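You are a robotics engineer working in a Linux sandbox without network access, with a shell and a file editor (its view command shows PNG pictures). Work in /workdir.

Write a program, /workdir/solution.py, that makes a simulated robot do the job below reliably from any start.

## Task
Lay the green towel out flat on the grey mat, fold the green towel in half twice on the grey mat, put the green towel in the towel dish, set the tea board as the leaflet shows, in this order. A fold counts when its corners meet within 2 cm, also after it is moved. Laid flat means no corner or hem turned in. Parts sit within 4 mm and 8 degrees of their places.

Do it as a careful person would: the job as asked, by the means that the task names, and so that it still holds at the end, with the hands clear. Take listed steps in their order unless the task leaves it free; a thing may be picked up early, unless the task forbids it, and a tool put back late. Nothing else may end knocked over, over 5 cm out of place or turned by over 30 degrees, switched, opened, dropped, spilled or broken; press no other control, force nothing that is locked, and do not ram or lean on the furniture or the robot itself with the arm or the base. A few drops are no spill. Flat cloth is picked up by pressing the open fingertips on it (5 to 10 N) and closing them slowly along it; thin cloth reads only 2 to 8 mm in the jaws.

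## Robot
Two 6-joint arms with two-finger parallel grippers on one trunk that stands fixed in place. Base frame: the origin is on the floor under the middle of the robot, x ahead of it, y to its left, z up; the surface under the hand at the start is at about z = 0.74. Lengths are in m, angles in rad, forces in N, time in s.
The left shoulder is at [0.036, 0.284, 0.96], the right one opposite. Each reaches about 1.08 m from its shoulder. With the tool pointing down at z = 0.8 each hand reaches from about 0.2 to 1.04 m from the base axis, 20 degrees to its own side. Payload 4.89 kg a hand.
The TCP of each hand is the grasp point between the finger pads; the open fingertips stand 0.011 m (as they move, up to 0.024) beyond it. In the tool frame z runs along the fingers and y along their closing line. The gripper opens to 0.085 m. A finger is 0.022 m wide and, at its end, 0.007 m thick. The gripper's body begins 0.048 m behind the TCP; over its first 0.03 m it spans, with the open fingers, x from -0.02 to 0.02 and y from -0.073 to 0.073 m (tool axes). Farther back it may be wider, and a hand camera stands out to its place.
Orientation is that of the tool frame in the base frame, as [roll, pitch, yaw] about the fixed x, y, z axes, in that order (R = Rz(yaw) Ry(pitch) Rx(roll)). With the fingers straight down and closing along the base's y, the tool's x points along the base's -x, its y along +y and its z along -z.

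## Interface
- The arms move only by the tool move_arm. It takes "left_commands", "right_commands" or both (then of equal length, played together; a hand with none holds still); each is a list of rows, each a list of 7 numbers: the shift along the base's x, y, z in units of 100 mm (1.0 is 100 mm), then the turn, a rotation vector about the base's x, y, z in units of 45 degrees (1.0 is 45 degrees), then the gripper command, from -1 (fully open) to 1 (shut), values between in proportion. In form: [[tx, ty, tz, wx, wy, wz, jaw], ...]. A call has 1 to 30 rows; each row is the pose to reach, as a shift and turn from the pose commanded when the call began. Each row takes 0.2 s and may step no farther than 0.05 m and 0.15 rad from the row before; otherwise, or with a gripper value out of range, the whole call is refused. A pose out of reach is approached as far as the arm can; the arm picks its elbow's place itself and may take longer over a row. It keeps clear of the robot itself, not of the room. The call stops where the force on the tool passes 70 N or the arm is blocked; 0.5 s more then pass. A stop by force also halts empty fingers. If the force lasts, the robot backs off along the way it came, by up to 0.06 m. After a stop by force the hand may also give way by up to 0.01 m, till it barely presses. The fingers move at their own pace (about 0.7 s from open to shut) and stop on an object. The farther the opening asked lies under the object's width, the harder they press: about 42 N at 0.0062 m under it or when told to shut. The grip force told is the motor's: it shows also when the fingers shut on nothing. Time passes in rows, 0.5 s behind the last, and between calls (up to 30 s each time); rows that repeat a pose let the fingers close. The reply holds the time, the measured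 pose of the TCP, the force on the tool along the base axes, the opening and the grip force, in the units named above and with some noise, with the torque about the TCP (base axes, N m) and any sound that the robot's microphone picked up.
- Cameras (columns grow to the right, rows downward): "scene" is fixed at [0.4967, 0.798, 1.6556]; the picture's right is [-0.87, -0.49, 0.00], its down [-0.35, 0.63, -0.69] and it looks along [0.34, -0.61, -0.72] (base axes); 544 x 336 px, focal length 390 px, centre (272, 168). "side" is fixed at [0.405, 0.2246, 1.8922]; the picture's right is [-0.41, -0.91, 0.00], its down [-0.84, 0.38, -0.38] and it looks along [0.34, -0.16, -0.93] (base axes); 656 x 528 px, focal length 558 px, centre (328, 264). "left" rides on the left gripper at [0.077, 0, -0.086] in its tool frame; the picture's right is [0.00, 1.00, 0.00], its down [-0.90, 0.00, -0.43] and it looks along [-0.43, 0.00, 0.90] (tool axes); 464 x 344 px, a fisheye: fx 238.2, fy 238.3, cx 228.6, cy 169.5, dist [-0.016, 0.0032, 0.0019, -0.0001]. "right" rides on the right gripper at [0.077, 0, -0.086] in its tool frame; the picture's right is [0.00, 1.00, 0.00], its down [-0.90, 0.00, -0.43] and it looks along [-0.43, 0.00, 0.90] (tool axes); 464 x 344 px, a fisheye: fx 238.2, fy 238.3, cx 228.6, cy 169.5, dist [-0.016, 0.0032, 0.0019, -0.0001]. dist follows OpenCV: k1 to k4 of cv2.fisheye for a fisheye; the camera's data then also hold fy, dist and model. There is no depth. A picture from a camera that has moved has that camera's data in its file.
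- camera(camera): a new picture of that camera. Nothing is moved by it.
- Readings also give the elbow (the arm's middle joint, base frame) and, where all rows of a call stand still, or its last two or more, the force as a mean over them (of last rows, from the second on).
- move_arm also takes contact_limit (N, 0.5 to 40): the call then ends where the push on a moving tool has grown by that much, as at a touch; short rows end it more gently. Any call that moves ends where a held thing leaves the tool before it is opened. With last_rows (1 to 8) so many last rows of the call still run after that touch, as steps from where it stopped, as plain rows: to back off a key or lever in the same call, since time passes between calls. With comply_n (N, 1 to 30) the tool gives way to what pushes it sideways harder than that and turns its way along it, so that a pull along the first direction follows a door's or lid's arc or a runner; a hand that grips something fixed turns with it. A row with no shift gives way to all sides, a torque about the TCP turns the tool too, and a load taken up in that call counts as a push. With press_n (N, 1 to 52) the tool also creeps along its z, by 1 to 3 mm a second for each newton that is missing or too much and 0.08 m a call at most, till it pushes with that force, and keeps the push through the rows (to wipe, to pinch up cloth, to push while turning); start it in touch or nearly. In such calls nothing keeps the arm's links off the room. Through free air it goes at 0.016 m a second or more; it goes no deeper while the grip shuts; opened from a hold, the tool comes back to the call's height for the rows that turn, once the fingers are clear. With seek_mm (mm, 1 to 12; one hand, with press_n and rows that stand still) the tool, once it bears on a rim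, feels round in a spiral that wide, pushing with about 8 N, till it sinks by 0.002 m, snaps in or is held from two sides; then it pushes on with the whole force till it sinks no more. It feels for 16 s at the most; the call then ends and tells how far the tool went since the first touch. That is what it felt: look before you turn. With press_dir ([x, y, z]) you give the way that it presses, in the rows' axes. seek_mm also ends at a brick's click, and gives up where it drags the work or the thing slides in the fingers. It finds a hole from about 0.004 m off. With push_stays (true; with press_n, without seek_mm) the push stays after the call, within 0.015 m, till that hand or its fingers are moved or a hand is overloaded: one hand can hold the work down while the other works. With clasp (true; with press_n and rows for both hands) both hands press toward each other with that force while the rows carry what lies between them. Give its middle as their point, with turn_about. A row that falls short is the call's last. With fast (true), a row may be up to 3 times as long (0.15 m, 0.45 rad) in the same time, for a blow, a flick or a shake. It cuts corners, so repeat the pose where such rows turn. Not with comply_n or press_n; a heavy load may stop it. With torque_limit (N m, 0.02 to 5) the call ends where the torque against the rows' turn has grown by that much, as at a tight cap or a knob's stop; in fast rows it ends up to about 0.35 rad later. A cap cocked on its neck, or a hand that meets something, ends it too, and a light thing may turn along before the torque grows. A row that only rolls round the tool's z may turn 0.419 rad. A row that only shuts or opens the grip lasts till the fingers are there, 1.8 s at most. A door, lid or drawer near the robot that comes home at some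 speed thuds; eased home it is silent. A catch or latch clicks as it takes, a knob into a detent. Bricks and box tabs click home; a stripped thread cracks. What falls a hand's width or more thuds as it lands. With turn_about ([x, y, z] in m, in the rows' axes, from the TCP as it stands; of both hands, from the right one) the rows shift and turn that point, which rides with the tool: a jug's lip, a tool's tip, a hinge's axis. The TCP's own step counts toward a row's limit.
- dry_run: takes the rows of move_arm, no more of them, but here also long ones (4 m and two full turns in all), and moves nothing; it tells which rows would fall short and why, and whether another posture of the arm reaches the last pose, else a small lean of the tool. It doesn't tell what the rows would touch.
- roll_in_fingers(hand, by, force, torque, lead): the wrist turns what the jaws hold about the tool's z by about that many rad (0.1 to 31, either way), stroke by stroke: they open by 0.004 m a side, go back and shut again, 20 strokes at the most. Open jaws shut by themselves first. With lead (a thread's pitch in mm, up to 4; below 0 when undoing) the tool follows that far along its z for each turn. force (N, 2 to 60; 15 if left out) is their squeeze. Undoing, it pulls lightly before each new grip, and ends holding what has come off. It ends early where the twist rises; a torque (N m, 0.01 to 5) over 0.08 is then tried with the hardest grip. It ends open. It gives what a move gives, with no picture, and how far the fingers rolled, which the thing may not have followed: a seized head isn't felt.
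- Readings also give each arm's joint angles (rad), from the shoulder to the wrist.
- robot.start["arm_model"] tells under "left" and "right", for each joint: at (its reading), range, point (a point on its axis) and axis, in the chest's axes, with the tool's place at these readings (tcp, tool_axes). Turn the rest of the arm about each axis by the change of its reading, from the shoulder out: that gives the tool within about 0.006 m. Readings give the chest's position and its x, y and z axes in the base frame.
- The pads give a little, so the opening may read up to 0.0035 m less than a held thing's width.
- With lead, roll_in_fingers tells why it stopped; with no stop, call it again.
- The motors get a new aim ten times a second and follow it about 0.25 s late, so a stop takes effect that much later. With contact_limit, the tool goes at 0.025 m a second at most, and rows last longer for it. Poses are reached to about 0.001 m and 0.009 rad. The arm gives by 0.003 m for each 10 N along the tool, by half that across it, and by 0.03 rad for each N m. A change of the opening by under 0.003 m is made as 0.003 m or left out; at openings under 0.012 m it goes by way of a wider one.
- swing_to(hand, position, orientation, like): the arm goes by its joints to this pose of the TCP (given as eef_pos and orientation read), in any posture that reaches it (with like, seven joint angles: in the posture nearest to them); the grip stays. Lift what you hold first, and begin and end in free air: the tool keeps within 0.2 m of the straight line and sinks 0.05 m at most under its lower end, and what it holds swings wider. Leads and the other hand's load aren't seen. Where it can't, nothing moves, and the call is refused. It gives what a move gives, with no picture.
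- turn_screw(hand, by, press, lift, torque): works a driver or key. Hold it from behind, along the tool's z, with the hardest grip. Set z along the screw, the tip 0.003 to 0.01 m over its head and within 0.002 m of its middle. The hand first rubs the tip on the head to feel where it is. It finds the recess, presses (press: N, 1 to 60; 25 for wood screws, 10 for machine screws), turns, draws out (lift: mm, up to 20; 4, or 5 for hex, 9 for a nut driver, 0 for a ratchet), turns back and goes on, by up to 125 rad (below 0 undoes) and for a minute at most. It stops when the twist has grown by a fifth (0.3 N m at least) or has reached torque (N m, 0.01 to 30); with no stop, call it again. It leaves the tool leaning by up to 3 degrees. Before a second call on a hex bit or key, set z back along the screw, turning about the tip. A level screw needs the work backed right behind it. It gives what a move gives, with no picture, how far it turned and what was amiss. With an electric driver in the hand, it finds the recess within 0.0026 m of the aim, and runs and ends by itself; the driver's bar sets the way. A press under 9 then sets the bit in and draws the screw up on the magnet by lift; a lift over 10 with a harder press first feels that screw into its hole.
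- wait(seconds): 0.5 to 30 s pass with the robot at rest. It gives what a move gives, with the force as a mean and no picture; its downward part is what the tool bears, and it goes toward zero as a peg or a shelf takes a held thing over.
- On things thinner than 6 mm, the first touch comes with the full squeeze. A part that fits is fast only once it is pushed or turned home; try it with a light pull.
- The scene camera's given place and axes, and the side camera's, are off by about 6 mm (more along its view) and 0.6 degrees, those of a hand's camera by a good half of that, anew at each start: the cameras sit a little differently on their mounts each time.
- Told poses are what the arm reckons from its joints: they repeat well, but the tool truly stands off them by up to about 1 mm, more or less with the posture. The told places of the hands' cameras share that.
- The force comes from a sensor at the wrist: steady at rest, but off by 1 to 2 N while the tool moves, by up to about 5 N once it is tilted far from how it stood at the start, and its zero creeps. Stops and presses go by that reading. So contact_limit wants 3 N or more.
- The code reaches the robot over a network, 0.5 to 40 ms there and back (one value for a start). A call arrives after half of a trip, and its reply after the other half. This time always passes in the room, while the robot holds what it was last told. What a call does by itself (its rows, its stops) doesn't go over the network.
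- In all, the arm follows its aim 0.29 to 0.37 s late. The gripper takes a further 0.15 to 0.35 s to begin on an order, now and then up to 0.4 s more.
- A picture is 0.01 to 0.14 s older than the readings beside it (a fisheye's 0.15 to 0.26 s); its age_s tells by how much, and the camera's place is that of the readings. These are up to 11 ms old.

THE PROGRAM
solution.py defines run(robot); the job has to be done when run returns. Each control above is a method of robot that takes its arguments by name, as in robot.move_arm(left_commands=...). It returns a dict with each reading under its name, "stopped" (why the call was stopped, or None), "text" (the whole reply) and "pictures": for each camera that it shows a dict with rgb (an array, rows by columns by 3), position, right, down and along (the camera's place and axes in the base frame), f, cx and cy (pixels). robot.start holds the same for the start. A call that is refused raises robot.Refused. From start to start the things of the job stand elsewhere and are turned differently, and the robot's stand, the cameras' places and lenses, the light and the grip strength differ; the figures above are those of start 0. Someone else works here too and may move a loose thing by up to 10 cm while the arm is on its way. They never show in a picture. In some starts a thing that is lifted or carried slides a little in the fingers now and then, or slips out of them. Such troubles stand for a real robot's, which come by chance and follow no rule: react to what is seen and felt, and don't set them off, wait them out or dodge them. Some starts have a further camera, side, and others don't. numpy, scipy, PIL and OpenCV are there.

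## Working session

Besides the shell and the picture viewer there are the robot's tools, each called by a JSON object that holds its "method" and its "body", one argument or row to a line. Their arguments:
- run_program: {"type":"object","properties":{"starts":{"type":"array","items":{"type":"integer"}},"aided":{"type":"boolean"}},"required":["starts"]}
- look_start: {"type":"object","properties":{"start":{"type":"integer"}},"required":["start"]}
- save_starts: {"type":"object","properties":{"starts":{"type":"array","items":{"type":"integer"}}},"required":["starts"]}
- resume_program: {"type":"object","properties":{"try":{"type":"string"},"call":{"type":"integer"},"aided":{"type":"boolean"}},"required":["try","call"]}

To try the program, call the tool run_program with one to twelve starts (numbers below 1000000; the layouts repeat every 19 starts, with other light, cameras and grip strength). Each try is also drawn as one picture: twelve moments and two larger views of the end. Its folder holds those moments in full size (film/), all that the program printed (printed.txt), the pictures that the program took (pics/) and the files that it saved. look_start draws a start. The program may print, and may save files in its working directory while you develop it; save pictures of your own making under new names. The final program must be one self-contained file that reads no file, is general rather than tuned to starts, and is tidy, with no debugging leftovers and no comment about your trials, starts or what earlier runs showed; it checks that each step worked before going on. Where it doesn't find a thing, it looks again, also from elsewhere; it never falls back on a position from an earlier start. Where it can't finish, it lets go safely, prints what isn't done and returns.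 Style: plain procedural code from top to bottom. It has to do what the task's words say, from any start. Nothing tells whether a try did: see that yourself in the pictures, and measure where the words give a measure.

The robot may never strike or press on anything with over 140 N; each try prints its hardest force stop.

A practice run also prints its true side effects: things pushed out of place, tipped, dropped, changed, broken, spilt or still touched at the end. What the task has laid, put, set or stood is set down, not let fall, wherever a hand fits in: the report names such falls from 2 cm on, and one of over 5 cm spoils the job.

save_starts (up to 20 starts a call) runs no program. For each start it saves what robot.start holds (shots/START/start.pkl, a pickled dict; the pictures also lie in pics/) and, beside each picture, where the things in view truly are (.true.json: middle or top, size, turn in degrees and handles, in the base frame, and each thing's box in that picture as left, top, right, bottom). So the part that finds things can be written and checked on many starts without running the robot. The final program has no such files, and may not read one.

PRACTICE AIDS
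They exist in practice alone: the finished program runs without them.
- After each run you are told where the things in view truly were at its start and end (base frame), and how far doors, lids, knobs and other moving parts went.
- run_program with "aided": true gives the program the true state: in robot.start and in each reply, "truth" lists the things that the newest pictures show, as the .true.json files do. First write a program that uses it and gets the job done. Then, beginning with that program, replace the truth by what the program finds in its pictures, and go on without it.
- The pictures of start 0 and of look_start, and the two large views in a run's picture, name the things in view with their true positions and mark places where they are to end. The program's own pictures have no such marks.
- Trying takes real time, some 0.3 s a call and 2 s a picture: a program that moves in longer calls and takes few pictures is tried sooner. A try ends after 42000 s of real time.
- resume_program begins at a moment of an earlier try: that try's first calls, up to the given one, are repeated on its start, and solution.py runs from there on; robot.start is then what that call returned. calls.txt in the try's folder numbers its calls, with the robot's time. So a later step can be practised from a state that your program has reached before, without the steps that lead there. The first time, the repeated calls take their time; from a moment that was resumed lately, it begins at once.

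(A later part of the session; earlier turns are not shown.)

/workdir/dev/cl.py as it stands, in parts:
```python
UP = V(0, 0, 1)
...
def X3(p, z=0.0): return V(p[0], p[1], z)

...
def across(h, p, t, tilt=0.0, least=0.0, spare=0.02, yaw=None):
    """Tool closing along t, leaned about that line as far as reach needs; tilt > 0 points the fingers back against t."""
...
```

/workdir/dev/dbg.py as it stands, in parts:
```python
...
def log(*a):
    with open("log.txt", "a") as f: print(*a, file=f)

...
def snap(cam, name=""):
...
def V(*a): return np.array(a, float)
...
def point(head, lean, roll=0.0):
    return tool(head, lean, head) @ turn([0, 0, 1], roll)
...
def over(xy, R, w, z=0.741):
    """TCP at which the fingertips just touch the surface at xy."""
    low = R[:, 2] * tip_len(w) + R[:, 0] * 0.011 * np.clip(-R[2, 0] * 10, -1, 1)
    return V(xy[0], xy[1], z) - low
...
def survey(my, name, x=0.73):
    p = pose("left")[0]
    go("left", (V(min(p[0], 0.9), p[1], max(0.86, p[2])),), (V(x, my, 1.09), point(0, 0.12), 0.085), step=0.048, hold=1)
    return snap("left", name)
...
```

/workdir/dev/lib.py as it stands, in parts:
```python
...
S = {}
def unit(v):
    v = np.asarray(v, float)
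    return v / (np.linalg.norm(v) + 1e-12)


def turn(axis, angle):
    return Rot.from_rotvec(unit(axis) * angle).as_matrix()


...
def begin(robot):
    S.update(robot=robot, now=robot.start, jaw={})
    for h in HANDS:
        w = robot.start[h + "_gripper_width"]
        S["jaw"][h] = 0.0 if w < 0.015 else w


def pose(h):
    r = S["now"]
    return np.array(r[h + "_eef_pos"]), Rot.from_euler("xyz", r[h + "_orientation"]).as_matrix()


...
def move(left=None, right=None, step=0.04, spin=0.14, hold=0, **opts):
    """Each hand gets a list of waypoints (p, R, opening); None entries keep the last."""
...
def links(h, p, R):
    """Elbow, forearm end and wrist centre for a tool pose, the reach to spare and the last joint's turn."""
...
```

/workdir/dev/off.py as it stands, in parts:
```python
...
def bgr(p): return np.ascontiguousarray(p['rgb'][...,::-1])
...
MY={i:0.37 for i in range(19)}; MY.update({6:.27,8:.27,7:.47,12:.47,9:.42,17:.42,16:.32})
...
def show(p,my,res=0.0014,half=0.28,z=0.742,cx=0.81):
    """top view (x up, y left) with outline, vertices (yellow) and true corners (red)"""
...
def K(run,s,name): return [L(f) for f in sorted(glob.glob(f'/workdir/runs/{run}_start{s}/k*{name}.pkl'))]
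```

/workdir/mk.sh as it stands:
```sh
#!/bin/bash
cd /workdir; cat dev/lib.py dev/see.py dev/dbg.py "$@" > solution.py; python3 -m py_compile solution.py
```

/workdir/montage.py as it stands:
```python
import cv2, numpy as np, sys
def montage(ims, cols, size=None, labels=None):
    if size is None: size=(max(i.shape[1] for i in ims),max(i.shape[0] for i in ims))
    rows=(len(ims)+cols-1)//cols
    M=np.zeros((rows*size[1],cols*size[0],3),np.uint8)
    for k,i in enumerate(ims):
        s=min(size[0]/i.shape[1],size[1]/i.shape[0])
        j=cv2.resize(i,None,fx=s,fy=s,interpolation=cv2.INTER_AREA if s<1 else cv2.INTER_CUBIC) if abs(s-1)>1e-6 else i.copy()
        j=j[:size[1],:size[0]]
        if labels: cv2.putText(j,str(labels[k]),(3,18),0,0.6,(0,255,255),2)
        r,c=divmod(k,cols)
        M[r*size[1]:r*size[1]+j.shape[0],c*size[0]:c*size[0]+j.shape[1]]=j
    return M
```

{"method": "run_program", "body": {
  "starts": [0,1,3,5,6,12],
  "aided": true
}}

```text
start 0: the program ran to its end; ended at 162 s after 111 calls; force stops 0; side effects: none; picture: runs/009_start0/film.png
truly, at the start (base frame, m): green towel middle [0.973, -0.197, 0.758], its own corners [[0.983, -0.15, 0.741], [1.053, -0.249, 0.766], [0.984, -0.303, 0.741], [0.864, -0.089, 0.741]], 32% lying open; grey mat top [0.81, 0.37, 0.741], turned -90.0 degrees; towel dish top [0.885, 0.027, 0.744], turned -90.0 degrees; tea board middle [0.643, 0.024, 0.75], turned 92.0 degrees; clay teapot middle [0.761, -0.162, 0.766], turned -94.0 degrees; tea strainer middle [0.716, -0.289, 0.759], turned -172.0 degrees; teapot lid middle [0.779, -0.257, 0.756], turned -94.0 degrees; tasting cup middle [0.653, -0.111, 0.757], turned 87.0 degrees; tasting cup middle [0.642, -0.185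, 0.757], turned -84.0 degrees; tasting cup middle [0.64, -0.26, 0.757], turned -64.0 degrees; leaflet middle [0.57, -0.447, 0.873], turned 0.0 degrees; brown sugar jar middle [0.605, -0.605, 0.807], turned 0.0 degrees; syrup stand middle [0.77, -0.65, 0.764], turned 0.0 degrees; pump collar middle [0.495, -0.63, 0.755], turned 0.0 degrees; honey jar middle [0.935, -0.605, 0.807], turned 0.0 degrees
truly, at the end (base frame, m): green towel middle [0.713, 0.349, 0.75], its own corners [[0.554, 0.312, 0.741], [0.652, 0.369, 0.768], [0.852, 0.434, 0.742], [0.806, 0.437, 0.761]], 44% lying open; grey mat top [0.81, 0.37, 0.741], turned -90.0 degrees; towel dish top [0.885, 0.027, 0.744], turned -90.0 degrees; tea board middle [0.643, 0.024, 0.75], turned 92.0 degrees; clay teapot middle [0.761, -0.162, 0.766], turned -94.0 degrees; tea strainer middle [0.716, -0.289, 0.759], turned -172.0 degrees; teapot lid middle [0.779, -0.257, 0.756], turned -94.0 degrees; tasting cup middle [0.653, -0.111, 0.757], turned 87.0 degrees; tasting cup middle [0.642, -0.185, 0.757], turned -84.0 degrees; tasting cup middle [0.64, -0.26, 0.757], turned -64.0 degrees; towel dish middle [0.885, 0.027, 0.75], turned -90.0 degrees

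start 1: the program ran to its end; ended at 153 s after 107 calls; force stops 0; side effects: none; picture: runs/009_start1/film.png
truly, at the start (base frame, m): green towel middle [0.935, -0.209, 0.76], its own corners [[0.973, -0.142, 0.741], [1.008, -0.274, 0.741], [0.902, -0.201, 0.791], [0.902, -0.085, 0.741]], 28% lying open; grey mat top [0.81, 0.37, 0.741], turned -90.0 degrees; towel dish top [0.885, 0.027, 0.744], turned -90.0 degrees; tea board middle [0.672, 0.113, 0.751], turned 94.0 degrees; clay teapot middle [0.734, -0.101, 0.766], turned -88.0 degrees; tea strainer middle [0.711, -0.262, 0.759], turned -79.0 degrees; teapot lid middle [0.781, -0.259, 0.756], turned -95.0 degrees; tasting cup middle [0.64, -0.066, 0.757], turned 58.0 degrees; tasting cup middle [0.653, -0.192, 0.757], turned -93.0 degrees; tasting cup middle [0.624, -0.267, 0.757], turned 140.0 degrees; leaflet middle [0.57, -0.447, 0.873], turned 0.0 degrees; brown sugar jar middle [0.605, -0.605, 0.807], turned 0.0 degrees; syrup stand middle [0.77, -0.65, 0.764], turned 0.0 degrees; honey jar middle [0.935, -0.605, 0.807], turned 0.0 degrees; pump collar middle [0.495, -0.63, 0.755], turned 0.0 degrees
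truly, at the end (base frame, m): green towel middle [0.702, 0.328, 0.752], its own corners [[0.791, 0.4, 0.744], [0.579, 0.282, 0.741], [0.702, 0.337, 0.759], [0.844, 0.397, 0.742]], 35% lying open; grey mat top [0.81, 0.37, 0.741], turned -90.0 degrees; towel dish top [0.885, 0.027, 0.744], turned -90.0 degrees; tea board middle [0.679, 0.103, 0.751], turned 100.0 degrees; clay teapot middle [0.734, -0.101, 0.766], turned -88.0 degrees; tea strainer middle [0.711, -0.262, 0.759], turned -79.0 degrees; teapot lid middle [0.781, -0.259, 0.756], turned -95.0 degrees; tasting cup middle [0.64, -0.066, 0.757], turned 58.0 degrees; tasting cup middle [0.653, -0.192, 0.757], turned -93.0 degrees; tasting cup middle [0.624, -0.267, 0.757], turned 140.0 degrees; towel dish middle [0.885, 0.027, 0.75], turned -90.0 degrees

start 3: the program crashed; ended at 142 s after 87 calls; force stops 0; side effects: none; picture: runs/009_start3/film.png
truly, at the start (base frame, m): green towel middle [0.945, -0.203, 0.764], its own corners [[0.981, -0.145, 0.762], [1.006, -0.266, 0.741], [0.917, -0.206, 0.796], [0.934, -0.113, 0.741]], 25% lying open; grey mat top [0.81, 0.37, 0.741], turned -90.0 degrees; towel dish top [0.885, 0.027, 0.744], turned -90.0 degrees; tea board middle [0.668, 0.039, 0.75], turned -86.0 degrees; clay teapot middle [0.71, -0.15, 0.766], turned -102.0 degrees; tea strainer middle [0.72, -0.275, 0.759], turned 125.0 degrees; teapot lid middle [0.804, -0.28, 0.756], turned -96.0 degrees; tasting cup middle [0.625, -0.101, 0.757], turned -92.0 degrees; tasting cup middle [0.619, -0.171, 0.757], turned -87.0 degrees; tasting cup middle [0.635, -0.269, 0.757], turned -79.0 degrees; leaflet middle [0.57, -0.447, 0.873], turned 0.0 degrees; brown sugar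 jar middle [0.605, -0.605, 0.807], turned 0.0 degrees; towel dish middle [0.885, 0.027, 0.75], turned -90.0 degrees; syrup stand middle [0.77, -0.65, 0.764], turned 0.0 degrees; honey jar middle [0.935, -0.605, 0.807], turned 0.0 degrees; pump collar middle [0.495, -0.63, 0.755], turned 0.0 degrees
truly, at the end (base frame, m): green towel middle [0.761, 0.357, 0.746], its own corners [[0.6, 0.495, 0.742], [0.652, 0.253, 0.742], [0.933, 0.248, 0.752], [0.899, 0.472, 0.754]], 68% lying open; grey mat top [0.81, 0.37, 0.741], turned -90.0 degrees; towel dish top [0.885, 0.027, 0.744], turned -90.0 degrees; tea board middle [0.668, 0.039, 0.75], turned -86.0 degrees; clay teapot middle [0.71, -0.15, 0.766], turned -102.0 degrees; tea strainer middle [0.72, -0.275, 0.759], turned 125.0 degrees; teapot lid middle [0.804, -0.28, 0.756], turned -96.0 degrees; tasting cup middle [0.625, -0.101, 0.757], turned -92.0 degrees; tasting cup middle [0.619, -0.171, 0.757], turned -87.0 degrees; tasting cup middle [0.635, -0.269, 0.757], turned -79.0 degrees; towel dish middle [0.885, 0.027, 0.75], turned -90.0 degrees; leaflet middle [1.149, -0.102, 0.873], turned -88.0 degrees
Traceback (most recent call last):
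  File "solution.py", line 522, in run
    pic = fold(my, dict(right=c[0], left=c[1]), dict(right=V(c[0][0], ye, 0), left=V(c[0][0] + 0.16, ye, 0)), 0.048, 0.034, tilt, "two", least=0.42)
  File "solution.py", line 477, in fold
    nip({h: (q[h], -t0, across(h, X3(q[h], 0.76), t0, yaw=yaws[h], least=low[h])) for h in HANDS}, w)
    ~~~^^^^^^^^^^^^^^^^^^^^^^^^^^^^^^^^^^^^^^^^^^^^^^^^^^^^^^^^^^^^^^^^^^^^^^^^^^^^^^^^^^^^^^^^^^^^^^
  File "solution.py", line 405, in nip
    move(**{h: [(at[h] + [0, 0, 0.05 if k == 0 else 0.02], jobs[h][2], w), (at[h] + [0, 0, 0.003],)] for h in jobs}, step=0.045)
    ~~~~^^^^^^^^^^^^^^^^^^^^^^^^^^^^^^^^^^^^^^^^^^^^^^^^^^^^^^^^^^^^^^^^^^^^^^^^^^^^^^^^^^^^^^^^^^^^^^^^^^^^^^^^^^^^^^^^^^^^^^^^
  File "solution.py", line 83, in move
    raise RuntimeError("short")
RuntimeError: short

start 5: the program crashed; ended at 13 s after 4 calls; force stops 0; side effects: tea cloth is still touched; picture: runs/009_start5/film.png
truly, at the start (base frame, m): green towel middle [0.935, -0.214, 0.759], its own corners [[0.974, -0.144, 0.741], [0.998, -0.277, 0.741], [0.902, -0.192, 0.776], [0.895, -0.11, 0.741]], 26% lying open; grey mat top [0.81, 0.37, 0.741], turned -90.0 degrees; towel dish top [0.885, 0.027, 0.744], turned -90.0 degrees; tea board middle [0.676, 0.031, 0.75], turned -82.0 degrees; clay teapot middle [0.726, -0.144, 0.766], turned 94.0 degrees; tea strainer middle [0.732, -0.299, 0.759], turned 3.0 degrees; teapot lid middle [0.779, -0.237, 0.756], turned -95.0 degrees; tasting cup middle [0.651, -0.119, 0.757], turned -86.0 degrees; tasting cup middle [0.622, -0.186, 0.757], turned -79.0 degrees; tasting cup middle [0.648, -0.269, 0.757], turned -10.0 degrees; leaflet middle [0.57, -0.447, 0.873], turned 0.0 degrees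; brown sugar jar middle [0.605, -0.605, 0.807], turned 0.0 degrees
truly, at the end (base frame, m): green towel middle [0.78, 0.177, 1.204], its own corners [[0.753, 0.217, 1.179], [0.847, 0.189, 1.08], [0.773, 0.207, 1.051], [0.75, 0.197, 1.206]], 13% lying open; grey mat top [0.81, 0.37, 0.741], turned -90.0 degrees; towel dish top [0.885, 0.027, 0.744], turned -90.0 degrees; tea board middle [0.676, 0.031, 0.75], turned -82.0 degrees; clay teapot middle [0.726, -0.144, 0.766], turned 94.0 degrees; tea strainer middle [0.732, -0.299, 0.759], turned 3.0 degrees; teapot lid middle [0.779, -0.237, 0.756], turned -95.0 degrees; tasting cup middle [0.651, -0.119, 0.757], turned -86.0 degrees; tasting cup middle [0.622, -0.186, 0.757], turned -79.0 degrees; tasting cup middle [0.648, -0.269, 0.757], turned -10.0 degrees
Traceback (most recent call last):
  File "solution.py", line 512, in run
    air_diagonal(my)
    ~~~~~~~~~~~~^^^^
  File "solution.py", line 333, in air_diagonal
    go("left", (t - 0.08 * Rl[:, 2], Rl, 0.07), (t,))
    ~~^^^^^^^^^^^^^^^^^^^^^^^^^^^^^^^^^^^^^^^^^^^^^^^
  File "solution.py", line 88, in go
    return move(**{h: list(way)}, **opts)
  File "solution.py", line 73, in move
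    raise RuntimeError("infeasible path")
RuntimeError: infeasible path

start 6: the program ran to its end; ended at 124 s after 79 calls; force stops 0; side effects: none; picture: runs/009_start6/film.png
truly, at the start (base frame, m): green towel middle [0.919, -0.318, 0.76], its own corners [[0.963, -0.247, 0.741], [0.989, -0.376, 0.741], [0.889, -0.307, 0.781], [0.885, -0.214, 0.741]], 26% lying open; grey mat top [0.81, 0.27, 0.741], turned -90.0 degrees; towel dish top [0.885, -0.073, 0.744], turned -90.0 degrees; tea board middle [0.666, -0.048, 0.75], turned -106.0 degrees; clay teapot middle [0.742, -0.265, 0.766], turned -26.0 degrees; tea strainer middle [0.716, -0.382, 0.759], turned -162.0 degrees; teapot lid middle [0.785, -0.356, 0.756], turned -94.0 degrees; tasting cup middle [0.634, -0.205, 0.757], turned -9.0 degrees; tasting cup middle [0.625, -0.331, 0.757], turned -89.0 degrees; tasting cup middle [0.627, -0.394, 0.757], turned -4.0 degrees; leaflet middle [0.57, -0.546, 0.873], turned 0.0 degrees; brown sugar jar middle [0.605, -0.705, 0.807], turned 0.0 degrees; towel dish middle [0.885, -0.073, 0.75], turned -90.0 degrees
truly, at the end (base frame, m): green towel middle [0.687, 0.312, 0.748], its own corners [[0.691, 0.209, 0.746], [0.783, 0.422, 0.754], [0.778, 0.423, 0.757], [0.699, 0.291, 0.78]], 33% lying open; grey mat top [0.81, 0.27, 0.741], turned -90.0 degrees; towel dish top [0.885, -0.073, 0.744], turned -90.0 degrees; tea board middle [0.666, -0.048, 0.75], turned -106.0 degrees; clay teapot middle [0.742, -0.265, 0.766], turned -26.0 degrees; tea strainer middle [0.716, -0.382, 0.759], turned -162.0 degrees; teapot lid middle [0.785, -0.356, 0.756], turned -94.0 degrees; tasting cup middle [0.634, -0.205, 0.757], turned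 -9.0 degrees; tasting cup middle [0.625, -0.331, 0.757], turned -89.0 degrees; tasting cup middle [0.627, -0.394, 0.757], turned -4.0 degrees; towel dish middle [0.885, -0.073, 0.75], turned -90.0 degrees

start 12: the program ran to its end; ended at 144 s after 91 calls; force stops 0; side effects: none; picture: runs/009_start12/film.png
truly, at the start (base frame, m): green towel middle [0.932, -0.106, 0.761], its own corners [[0.981, -0.043, 0.741], [1.011, -0.173, 0.743], [0.91, -0.126, 0.792], [0.903, 0.003, 0.742]], 30% lying open; grey mat top [0.81, 0.47, 0.741], turned -90.0 degrees; towel dish top [0.885, 0.127, 0.744], turned -90.0 degrees; tea board middle [0.666, 0.113, 0.75], turned -93.0 degrees; clay teapot middle [0.733, -0.051, 0.766], turned -96.0 degrees; tea strainer middle [0.716, -0.174, 0.759], turned 15.0 degrees; teapot lid middle [0.794, -0.188, 0.756], turned -88.0 degrees; tasting cup middle [0.625, -0.02, 0.757], turned 85.0 degrees; tasting cup middle [0.649, -0.096, 0.757], turned -89.0 degrees; tasting cup middle [0.629, -0.174, 0.757], turned -87.0 degrees; leaflet middle [0.57, -0.347, 0.873], turned 0.0 degrees; brown sugar jar middle [0.605, -0.505, 0.807], turned 0.0 degrees; towel dish middle [0.885, 0.127, 0.75], turned -90.0 degrees; syrup stand middle [0.77, -0.55, 0.764], turned 0.0 degrees; honey jar middle [0.935, -0.505, 0.807], turned 0.0 degrees
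truly, at the end (base frame, m): green towel middle [0.692, 0.304, 0.753], its own corners [[0.718, 0.314, 0.743], [0.588, 0.268, 0.764], [0.682, 0.334, 0.775], [0.797, 0.335, 0.749]], 26% lying open; grey mat top [0.81, 0.47, 0.741], turned -90.0 degrees; towel dish top [0.885, 0.127, 0.744], turned -90.0 degrees; tea board middle [0.666, 0.113, 0.75], turned -93.0 degrees; clay teapot middle [0.733, -0.051, 0.766], turned -96.0 degrees; tea strainer middle [0.716, -0.174, 0.759], turned 15.0 degrees; teapot lid middle [0.794, -0.188, 0.756], turned -88.0 degrees; tasting cup middle [0.625, -0.02, 0.757], turned 85.0 degrees; tasting cup middle [0.649, -0.096, 0.757], turned -89.0 degrees; tasting cup middle [0.629, -0.174, 0.757], turned -87.0 degrees; towel dish middle [0.885, 0.127, 0.75], turned -90.0 degrees
```

```bash
cd /workdir && cat > /tmp/m.py <<'E'
exec(open('/workdir/dev/off.py').read())
ims=[]
for n in ('triangle','flat','slid','one'):
  for s in (0,1,3,6,12):
    k=K('009',s,'left_'+n)
    ims.append(show(k[0],MY[s],0.0018,0.27,cx=0.78) if k else np.zeros((300,300,3),np.uint8))
cv2.imwrite('v/a.png',montage(ims,5))
E
python3 /tmp/m.py; cat > lg.sh <<'E'
#!/bin/bash
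# lg.sh run "starts" pattern : compact log lines
for s in $2; do echo "== $s"; grep -E "$3" /workdir/runs/$1_start$s/log.txt | sed -E 's/F\[[^]]*\]//g; s/ wall=[0-9]+//; s/([0-9]\.[0-9]{3})[0-9]+(,|\])/\1\2/g; s/  +/ /g; s/0\./\./g' | cut -c1-${4:-170}; done
E
chmod +x lg.sh; ./lg.sh 009 "0 1 3 6 12" "^lifted|leant|SHORT|span" 400 | sed -E 's/\[[^]]*\]//g; s/stopped in row[^|]*//' | tr '\n' ';' | sed 's/== /\n== /g'
```

```text
== 0;lifted t=53.7 | l  w=.0 | r  w=.0016;lifted t=6.4 | l  w=.0029 | r  w=.0016;span .3112733043484455;lifted t=10.7 | l  w=.0 | r  w=.0;lifted t=107.5 | l  w=.0029 | r  w=.0;lifted t=114.2 | l  w=.0029 | r  w=.0;lifted t=135.8 | l  w=.0029 | r  w=.0;lifted t=141.9 | l  w=.0029 | r  w=.0;lifted t=148.5 | l  w=.0029 | r  w=.0;
== 1;lifted t=53.5 | l  w=.0026 | r  w=.0016;span .2523105626009343;lifted t=93.4 | l  w=.0 | r  w=.0;lifted t=10.1 | l  w=.0 | r  w=.0;lifted t=106.1 | l  w=.0016 | r  w=.0;lifted t=127.9 | l  w=.0026 | r  w=.0;lifted t=133.9 | l  w=.0026 | r  w=.0;lifted t=139.9 | l  w=.0026 | r  w=.0;
== 3;lifted t=58.5 | l  w=.0 | r  w=.0016;lifted t=64.7 | l  w=.0 | r  w=.0016;lifted t=7.8 | l  w=.0023 | r  w=.0016;span .2544068002235789;lifted t=11.9 | l  w=.0 | r  w=.0;lifted t=117.9 | l  w=.0 | r  w=.0;lifted t=124.8 | l  w=.0 | r  w=.0;SHORT t=142.3 | l  w=.0476 | r  w=.0467 left hand out of reach, approached as far as the arm can: row 9 (row 9: the arm would meet the other arm; short by .019 m and .0 rad);
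== 6;lifted t=5.0 | l  w=.0013 | r  w=.002;span .29231248690399797;lifted t=89.5 | l  w=.0024 | r  w=.0028;lifted t=112.4 | l  w=.0084 | r  w=.0024;
== 12;lifted t=5.8 | l  w=.0015 | r  w=.0015;span .1152566267075347;lifted t=91.0 | l  w=.0024 | r  w=.0;lifted t=97.7 | l  w=.0024 | r  w=.0;lifted t=104.3 | l  w=.0024 | r  w=.0024;lifted t=131.5 | l  w=.0032 | r  w=.0024;
```

View /workdir/v/a.png

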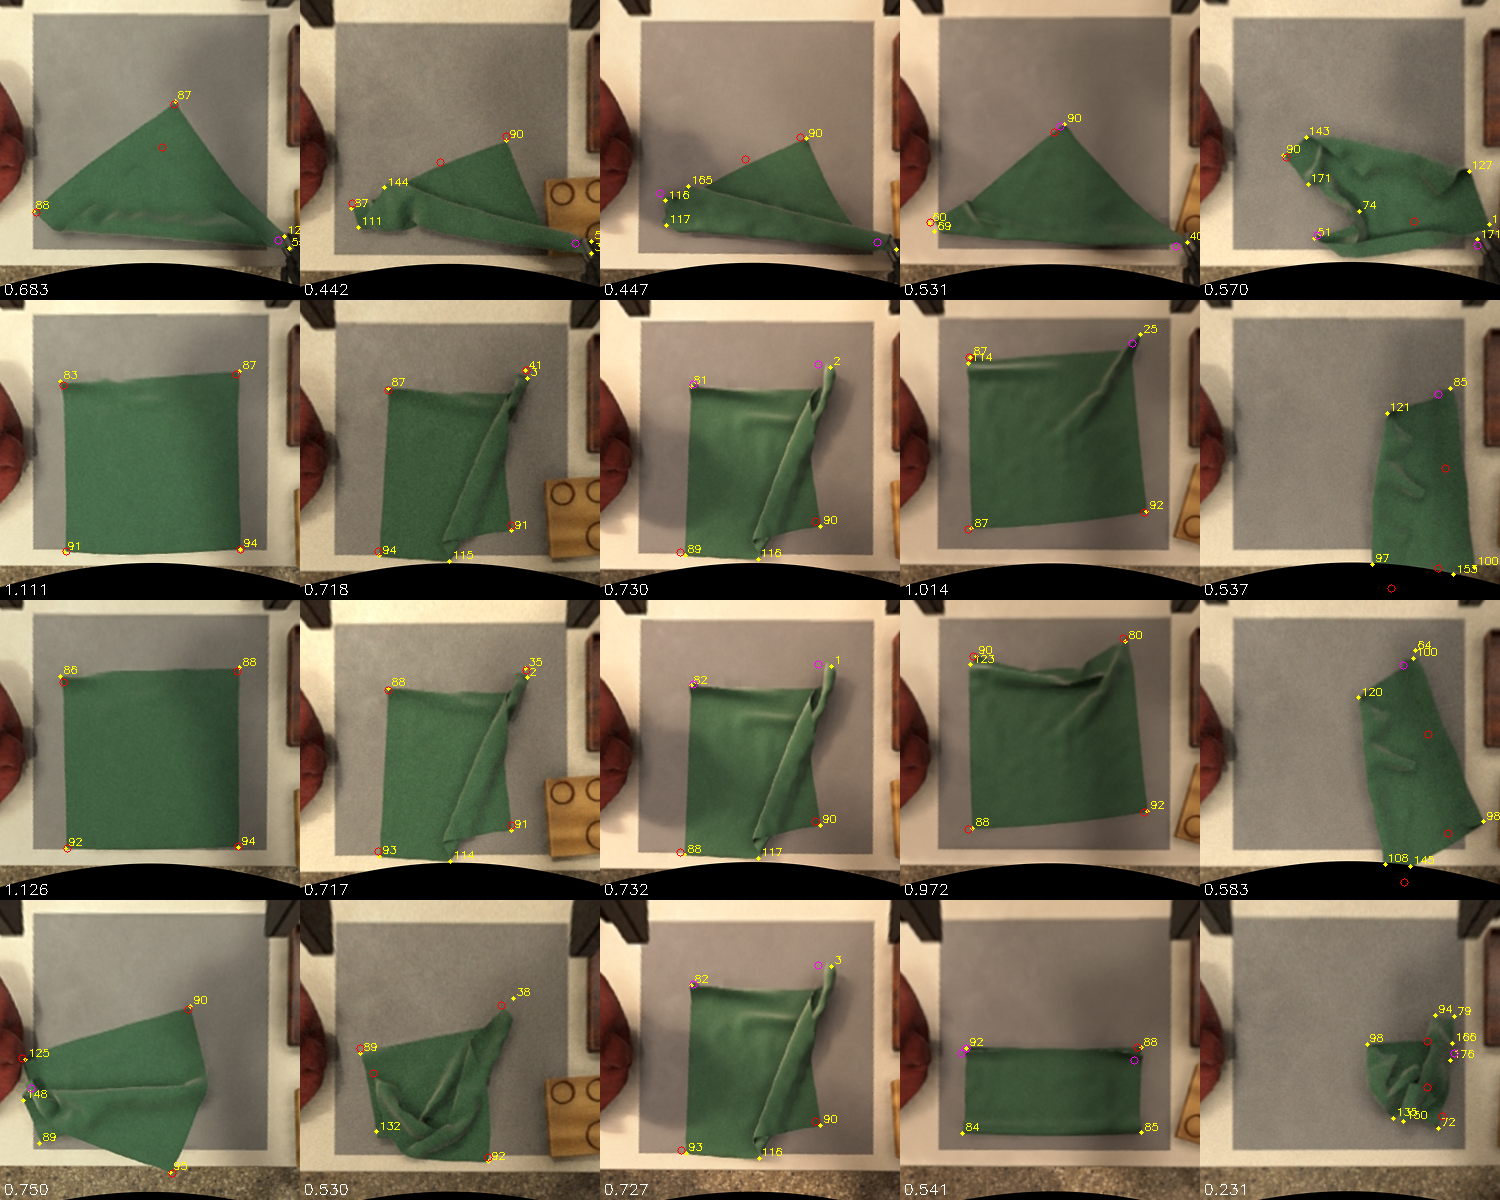

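```bash
cd /workdir
cat > /tmp/m.py <<'E'
exec(open('/workdir/dev/off.py').read())
def z(p):
    h='left' if np.linalg.norm(p['tcp']['left'][0]-p['position'])<0.13 else 'right'
    return cv2.resize(bgr(p)[125:285,130:330],None,fx=1.5,fy=1.5,interpolation=cv2.INTER_CUBIC)
ims=[];lab=[]
for s,names in ((0,['left_pressed','left_lifted','right_pressed','right_lifted']),):
    for n in names:
        k=K('009',s,n); k=k[2:4] if n[0]=='l' else k[:3]
        for p in k: ims.append(z(p)); lab.append(f'{s} {n}')
for n,i in (('left_pressed',1),('left_lifted',1),('left_one_placed',0),('left_one_opened',0),('left_pressed',2),('right_pressed',0),('right_lifted',0),('right_one_placed',0),('right_one_opened',0),('left_lifted',2)):
    ims.append(z(K('009',6,n)[i])); lab.append('6 '+n)
cv2.imwrite('v/a.png',montage(ims,5,labels=lab))
E
python3 /tmp/m.py; grep -n "" runs/009_start0/calls.txt | sed -n '40,56p' | cut -d: -f2 | tr '\n' ';'; ./lg.sh 009 0 "^slid|towel slid"; ./lg.sh 009 6 "towel (one|two) |target|towel two_top"
```

```text
40 87.3 s move_arm;41 88.8 s move_arm;42 91.5 s move_arm;43 91.5 s camera;44 95.1 s move_arm;45 96.3 s move_arm;46 96.4 s camera;47 96.4 s camera;48 99.1 s move_arm;49 100.7 s move_arm;50 100.7 s camera;51 100.7 s camera;52 102.5 s move_arm;53 103.8 s move_arm;54 103.8 s camera;55 103.8 s camera;56 106.5 s move_arm;== 0
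slide [.89390457 .3698705 . ] [.9185 .37 . ] .024657638080003482
slid t=88.8 | l [.928, .370, .753] w=.0851 | r [.619, .039, .980] w=.025
 towel slid open .99 own [[.607, .211, .742], [.923, .214, .743], [.903, .526, .744], [.604, .52, .742]] top .758
== 6
target [.7845 .268 . ] [-.0097398 .99995257 -. ]
 towel one open .51 own [[.786, .114, .748], [.783, .422, .754], [.774, .43, .756], [.762, .118, .765]] top .765
 towel two_top open .34 own [[.681, .208, .742], [.783, .423, .753], [.779, .424, .756], [.75, .278, .851]] top .862
 towel two_top open .34 own [[.681, .208, .742], [.783, .423, .753], [.779, .424, .756], [.75, .278, .851]] top .862
 towel two_top open .34 own [[.681, .208, .742], [.783, .423, .753], [.779, .424, .756], [.75, .277, .851]] top .862
target [.65270695 .3155 . ] [1. . .]
 towel two open .33 own [[.691, .209, .746], [.783, .422, .754], [.778, .423, .757], [.699, .291, .78]] top .78
```

View /workdir/v/a.png

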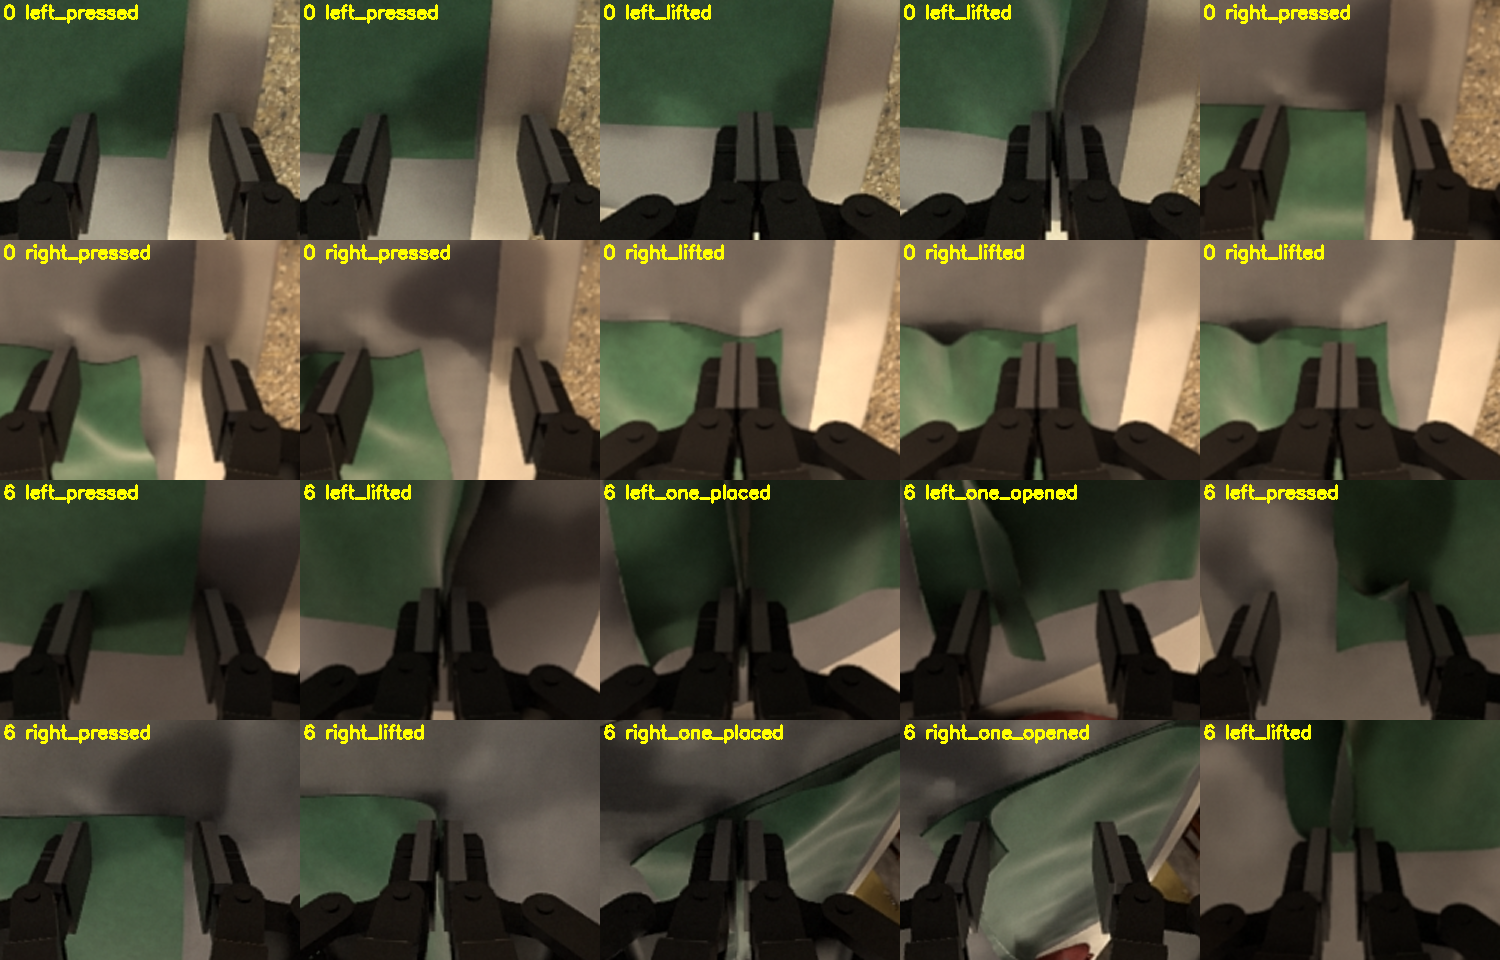

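```bash
cd /workdir && cat > dev/px.py <<'E'

def wrench(h):
    return V(*S["now"][h + "_wrist_force"]), V(*S["now"][h + "_torque"])

def pin(jobs, force=7, z=0.744):
    """jobs: hand -> dict(q inner pad face xy, out, R, w, still, step (height of inner over outer finger), level)."""
    def tilted(j, w):
        return turn(np.cross(UP, j["out"]), min(0.3, j.get("step", 0) / (w + 0.007)) + j.get("trim", 0)) @ j["R"]
    def aim(h, j, w, dz):
        R = tilted(j, w)
        c = X3(j["q"]) + j["out"] * (j["w"] / 2 - j["still"] * (j["w"] - w) / 2)
        return over(c, R, w, z + dz), R, w
    move(**{h: [aim(h, j, j["w"], 0.035), aim(h, j, j["w"], 0.004)] for h, j in jobs.items()}, step=0.045, hold=2)
    zero = {h: wrench(h) for h in jobs}
    move(**{h: [(None,)] for h in jobs}, hold=3, press_n=force, press_dir=[0, 0, -1])
    for k in range(4):
        share = {h: -((wrench(h)[1] - zero[h][1]) @ np.cross(UP, j["out"])) / (max(2, (wrench(h)[0] - zero[h][0])[2]) * (j["w"] / 2 + 0.0035)) for h, j in jobs.items()}
        log("   share(out+)", {h[0]: (round(share[h], 2), round((wrench(h)[0] - zero[h][0])[2], 1), round(jobs[h].get("trim", 0), 3), round(pose(h)[0][2], 4)) for h in jobs})
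        todo = [h for h, j in jobs.items() if j.get("level") and abs(share[h]) > 0.45]
        if not todo or k == 3: break
        for h in todo: jobs[h]["trim"] = jobs[h].get("trim", 0) - 0.014 * np.clip(share[h], -1, 1)
        move(**{h: [(None, tilted(j, j["w"]))] for h, j in jobs.items()}, hold=3, press_n=force, press_dir=[0, 0, -1])
    base = {h: pose(h)[0] - aim(h, j, j["w"], 0)[0] for h, j in jobs.items()}
    def row(h, j, t):
        p, R, w = aim(h, j, j["w"] * (1 - t), 0)
        return p + base[h], R, w
    move(**{h: [row(h, j, t) for t in np.arange(1, 11) / 10] for h, j in jobs.items()}, hold=2, press_n=force, press_dir=[0, 0, -1])
    shut = {h: S["now"][h + "_gripper_width"] for h in jobs}
    move(**{h: [(pose(h)[0] + [0, 0, 0.025],)] for h in jobs})
    for h, j in jobs.items():
        log("RESULT", h[0], j["tag"], "shut", shut[h], "lifted", S["now"][h + "_gripper_width"])
        snap(h, "lifted")
E
cat > dev/e8.py <<'E'

def run(robot):
    begin(robot)
    S["my"] = my = 0.37
    kinds = [("sym40", dict(w=.04, a=.049, still=0)), ("still40", dict(w=.04, a=.049, still=1)), ("sym30", dict(w=.03, a=.039, still=0)),
             ("lev30", dict(w=.03, a=.039, still=0, level=1)), ("edge25", dict(w=.035, a=.025, still=1, step=0.0012, level=1)), ("edge35", dict(w=.045, a=.035, still=1, step=0.0012, level=1)),
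             ("lev24", dict(w=.024, a=.032, still=0, level=1))]
    spots_l = [(1, 2, 0.3), (1, 2, 0.62), (1, 2, 0.94), (2, 3, 0.4), (2, 3, 0.7), (2, 3, 0.94), (1, 2, 0.06)]
    spots_r = [(0, 1, 0.55), (0, 1, 0.3), (3, 0, 0.94), (3, 0, 0.7), (0, 1, 0.42), (0, 1, 0.16), (3, 0, 0.5)]
    for (tag, kind), sl, sr in zip(kinds, spots_l, spots_r):
        snap("side", "before")
        c = S["own"] * [1, 1, 0]
        jobs = {}
        for h, (i, k, f) in (("left", sl), ("right", sr)):
            u = unit(c[k] - c[i]); inward = np.cross(UP, u)
            q = c[i] + (c[k] - c[i]) * f + inward * kind["a"]
            R = across(h, X3(q, 0.76), inward)
            if abs(links(h, X3(q, 0.76), R)["roll"]) > 2.5: R = R @ turn(UP, np.pi)
            jobs[h] = dict(kind, q=q, out=-inward, R=R, tag=f"{tag} lean {np.arccos(-R[2, 2]):.2f}")
        move(**{h: [(pose(h)[0] * [1, 1, 0] + [0, 0, max(pose(h)[0][2], 0.82)],), (X3(j["q"], 0.82), j["R"])] for h, j in jobs.items()}, step=0.048)
        pin(jobs)
        move(**{h: [(pose(h)[0] - [0, 0, 0.022],)] for h in jobs})
        move(**{h: [(None,)] for h in jobs}, hold=2, press_n=5, press_dir=[0, 0, -1])
        move(**{h: [(pose(h)[0] + j["out"] * j["still"] * j["w"] / 2 * t, None, j["w"] * t) for t in np.arange(1, 7) / 6] for h, j in jobs.items()}, hold=2, press_n=5, press_dir=[0, 0, -1])
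    move(right=[(pose("right")[0] + [0, 0, 0.05],), (V(0.55, my - 0.33, 0.98), point(0.8, 0.3))])
    survey(my, "end")
E
./mk.sh dev/cl.py dev/px.py dev/e8.py
```

```text
(no output)
```

{"method": "resume_program", "body": {
  "try": "runs/009_start0",
  "call": 43,
  "aided": true
}}

```text
start 0: the program crashed; ended at 113 s after 12 calls; force stops 0; side effects: tea cloth is still touched; picture: runs/010_start0/film.png
truly, at the start (base frame, m): green towel middle [0.973, -0.197, 0.758], its own corners [[0.983, -0.15, 0.741], [1.053, -0.249, 0.766], [0.984, -0.303, 0.741], [0.864, -0.089, 0.741]], 32% lying open; grey mat top [0.81, 0.37, 0.741], turned -90.0 degrees; towel dish top [0.885, 0.027, 0.744], turned -90.0 degrees; tea board middle [0.643, 0.024, 0.75], turned 92.0 degrees; clay teapot middle [0.761, -0.162, 0.766], turned -94.0 degrees; tea strainer middle [0.716, -0.289, 0.759], turned -172.0 degrees; teapot lid middle [0.779, -0.257, 0.756], turned -94.0 degrees; tasting cup middle [0.653, -0.111, 0.757], turned 87.0 degrees; tasting cup middle [0.642, -0.185, 0.757], turned -84.0 degrees; tasting cup middle [0.64, -0.26, 0.757], turned -64.0 degrees; leaflet middle [0.57, -0.447, 0.873], turned 0.0 degrees; brown sugar jar middle [0.605, -0.605, 0.807], turned 0.0 degrees; syrup stand middle [0.77, -0.65, 0.764], turned 0.0 degrees; pump collar middle [0.495, -0.63, 0.755], turned 0.0 degrees; honey jar middle [0.935, -0.605, 0.807], turned 0.0 degrees
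truly, at the end (base frame, m): green towel middle [0.77, 0.361, 0.743], its own corners [[0.621, 0.202, 0.742], [0.934, 0.23, 0.743], [0.908, 0.523, 0.744], [0.61, 0.509, 0.742]], 96% lying open; grey mat top [0.81, 0.37, 0.741], turned -90.0 degrees; towel dish top [0.885, 0.027, 0.744], turned -90.0 degrees; tea board middle [0.643, 0.024, 0.75], turned 92.0 degrees; clay teapot middle [0.761, -0.162, 0.766], turned -94.0 degrees; tea strainer middle [0.716, -0.289, 0.759], turned -172.0 degrees; teapot lid middle [0.779, -0.257, 0.756], turned -94.0 degrees; tasting cup middle [0.653, -0.111, 0.757], turned 87.0 degrees; tasting cup middle [0.642, -0.185, 0.757], turned -84.0 degrees; tasting cup middle [0.64, -0.26, 0.757], turned -64.0 degrees; towel dish middle [0.885, 0.027, 0.75], turned -90.0 degrees; leaflet middle [1.139, 0.0, 0.873], turned -90.0 degrees; red staff t-shirt middle [0.787, 0.693, 0.786], its own corners (two of the hem, then the upper outer ends) [[0.829, 0.792, 0.742], [0.811, 0.76, 0.741], [0.747, 0.79, 0.77], [0.761, 0.79, 0.744]], the middle of its top edge [0.765, 0.635, 0.818], 12% lying open
Traceback (most recent call last):
  File "solution.py", line 558, in run
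    move(**{h: [(pose(h)[0] * [1, 1, 0] + [0, 0, max(pose(h)[0][2], 0.82)],), (X3(j["q"], 0.82), j["R"])] for h, j in jobs.items()}, step=0.048)
    ~~~~^^^^^^^^^^^^^^^^^^^^^^^^^^^^^^^^^^^^^^^^^^^^^^^^^^^^^^^^^^^^^^^^^^^^^^^^^^^^^^^^^^^^^^^^^^^^^^^^^^^^^^^^^^^^^^^^^^^^^^^^^^^^^^^^^^^^^^^^
  File "solution.py", line 73, in move
    raise RuntimeError("infeasible path")
RuntimeError: infeasible path
```

```bash
cd /workdir; grep -v "towel" runs/010_start0/log.txt | sed 's/np.float64//g' | cut -c1-200; cat runs/010_start0/calls.txt | tail -13 | tr '\n' ';'
```

```text
   share(out+) {'l': ((0.55), (5.8), 0, (0.7641)), 'r': ((0.44), (2.9), 0, (0.7686))}
RESULT l sym40 lean 0.00 shut 0.0026 lifted 0.0019
RESULT r sym40 lean 0.57 shut 0.0 lifted 0.0
INFEASIBLE left [0.879 0.354 0.82 ] {'end': [0.767, 0.48, 1.062], 'wrist': [0.878, 0.355, 1.062], 'spare': 0.101, 'roll': -3.083, 'skew': 0.004}
43 91.5 s camera;44 91.5 s camera;45 95.0 s move_arm;46 96.5 s move_arm;47 98.0 s move_arm;48 106.7 s move_arm;49 107.7 s move_arm;50 107.7 s camera;51 107.8 s camera;52 108.7 s move_arm;53 109.9 s move_arm;54 112.6 s move_arm;55 112.6 s camera;
```

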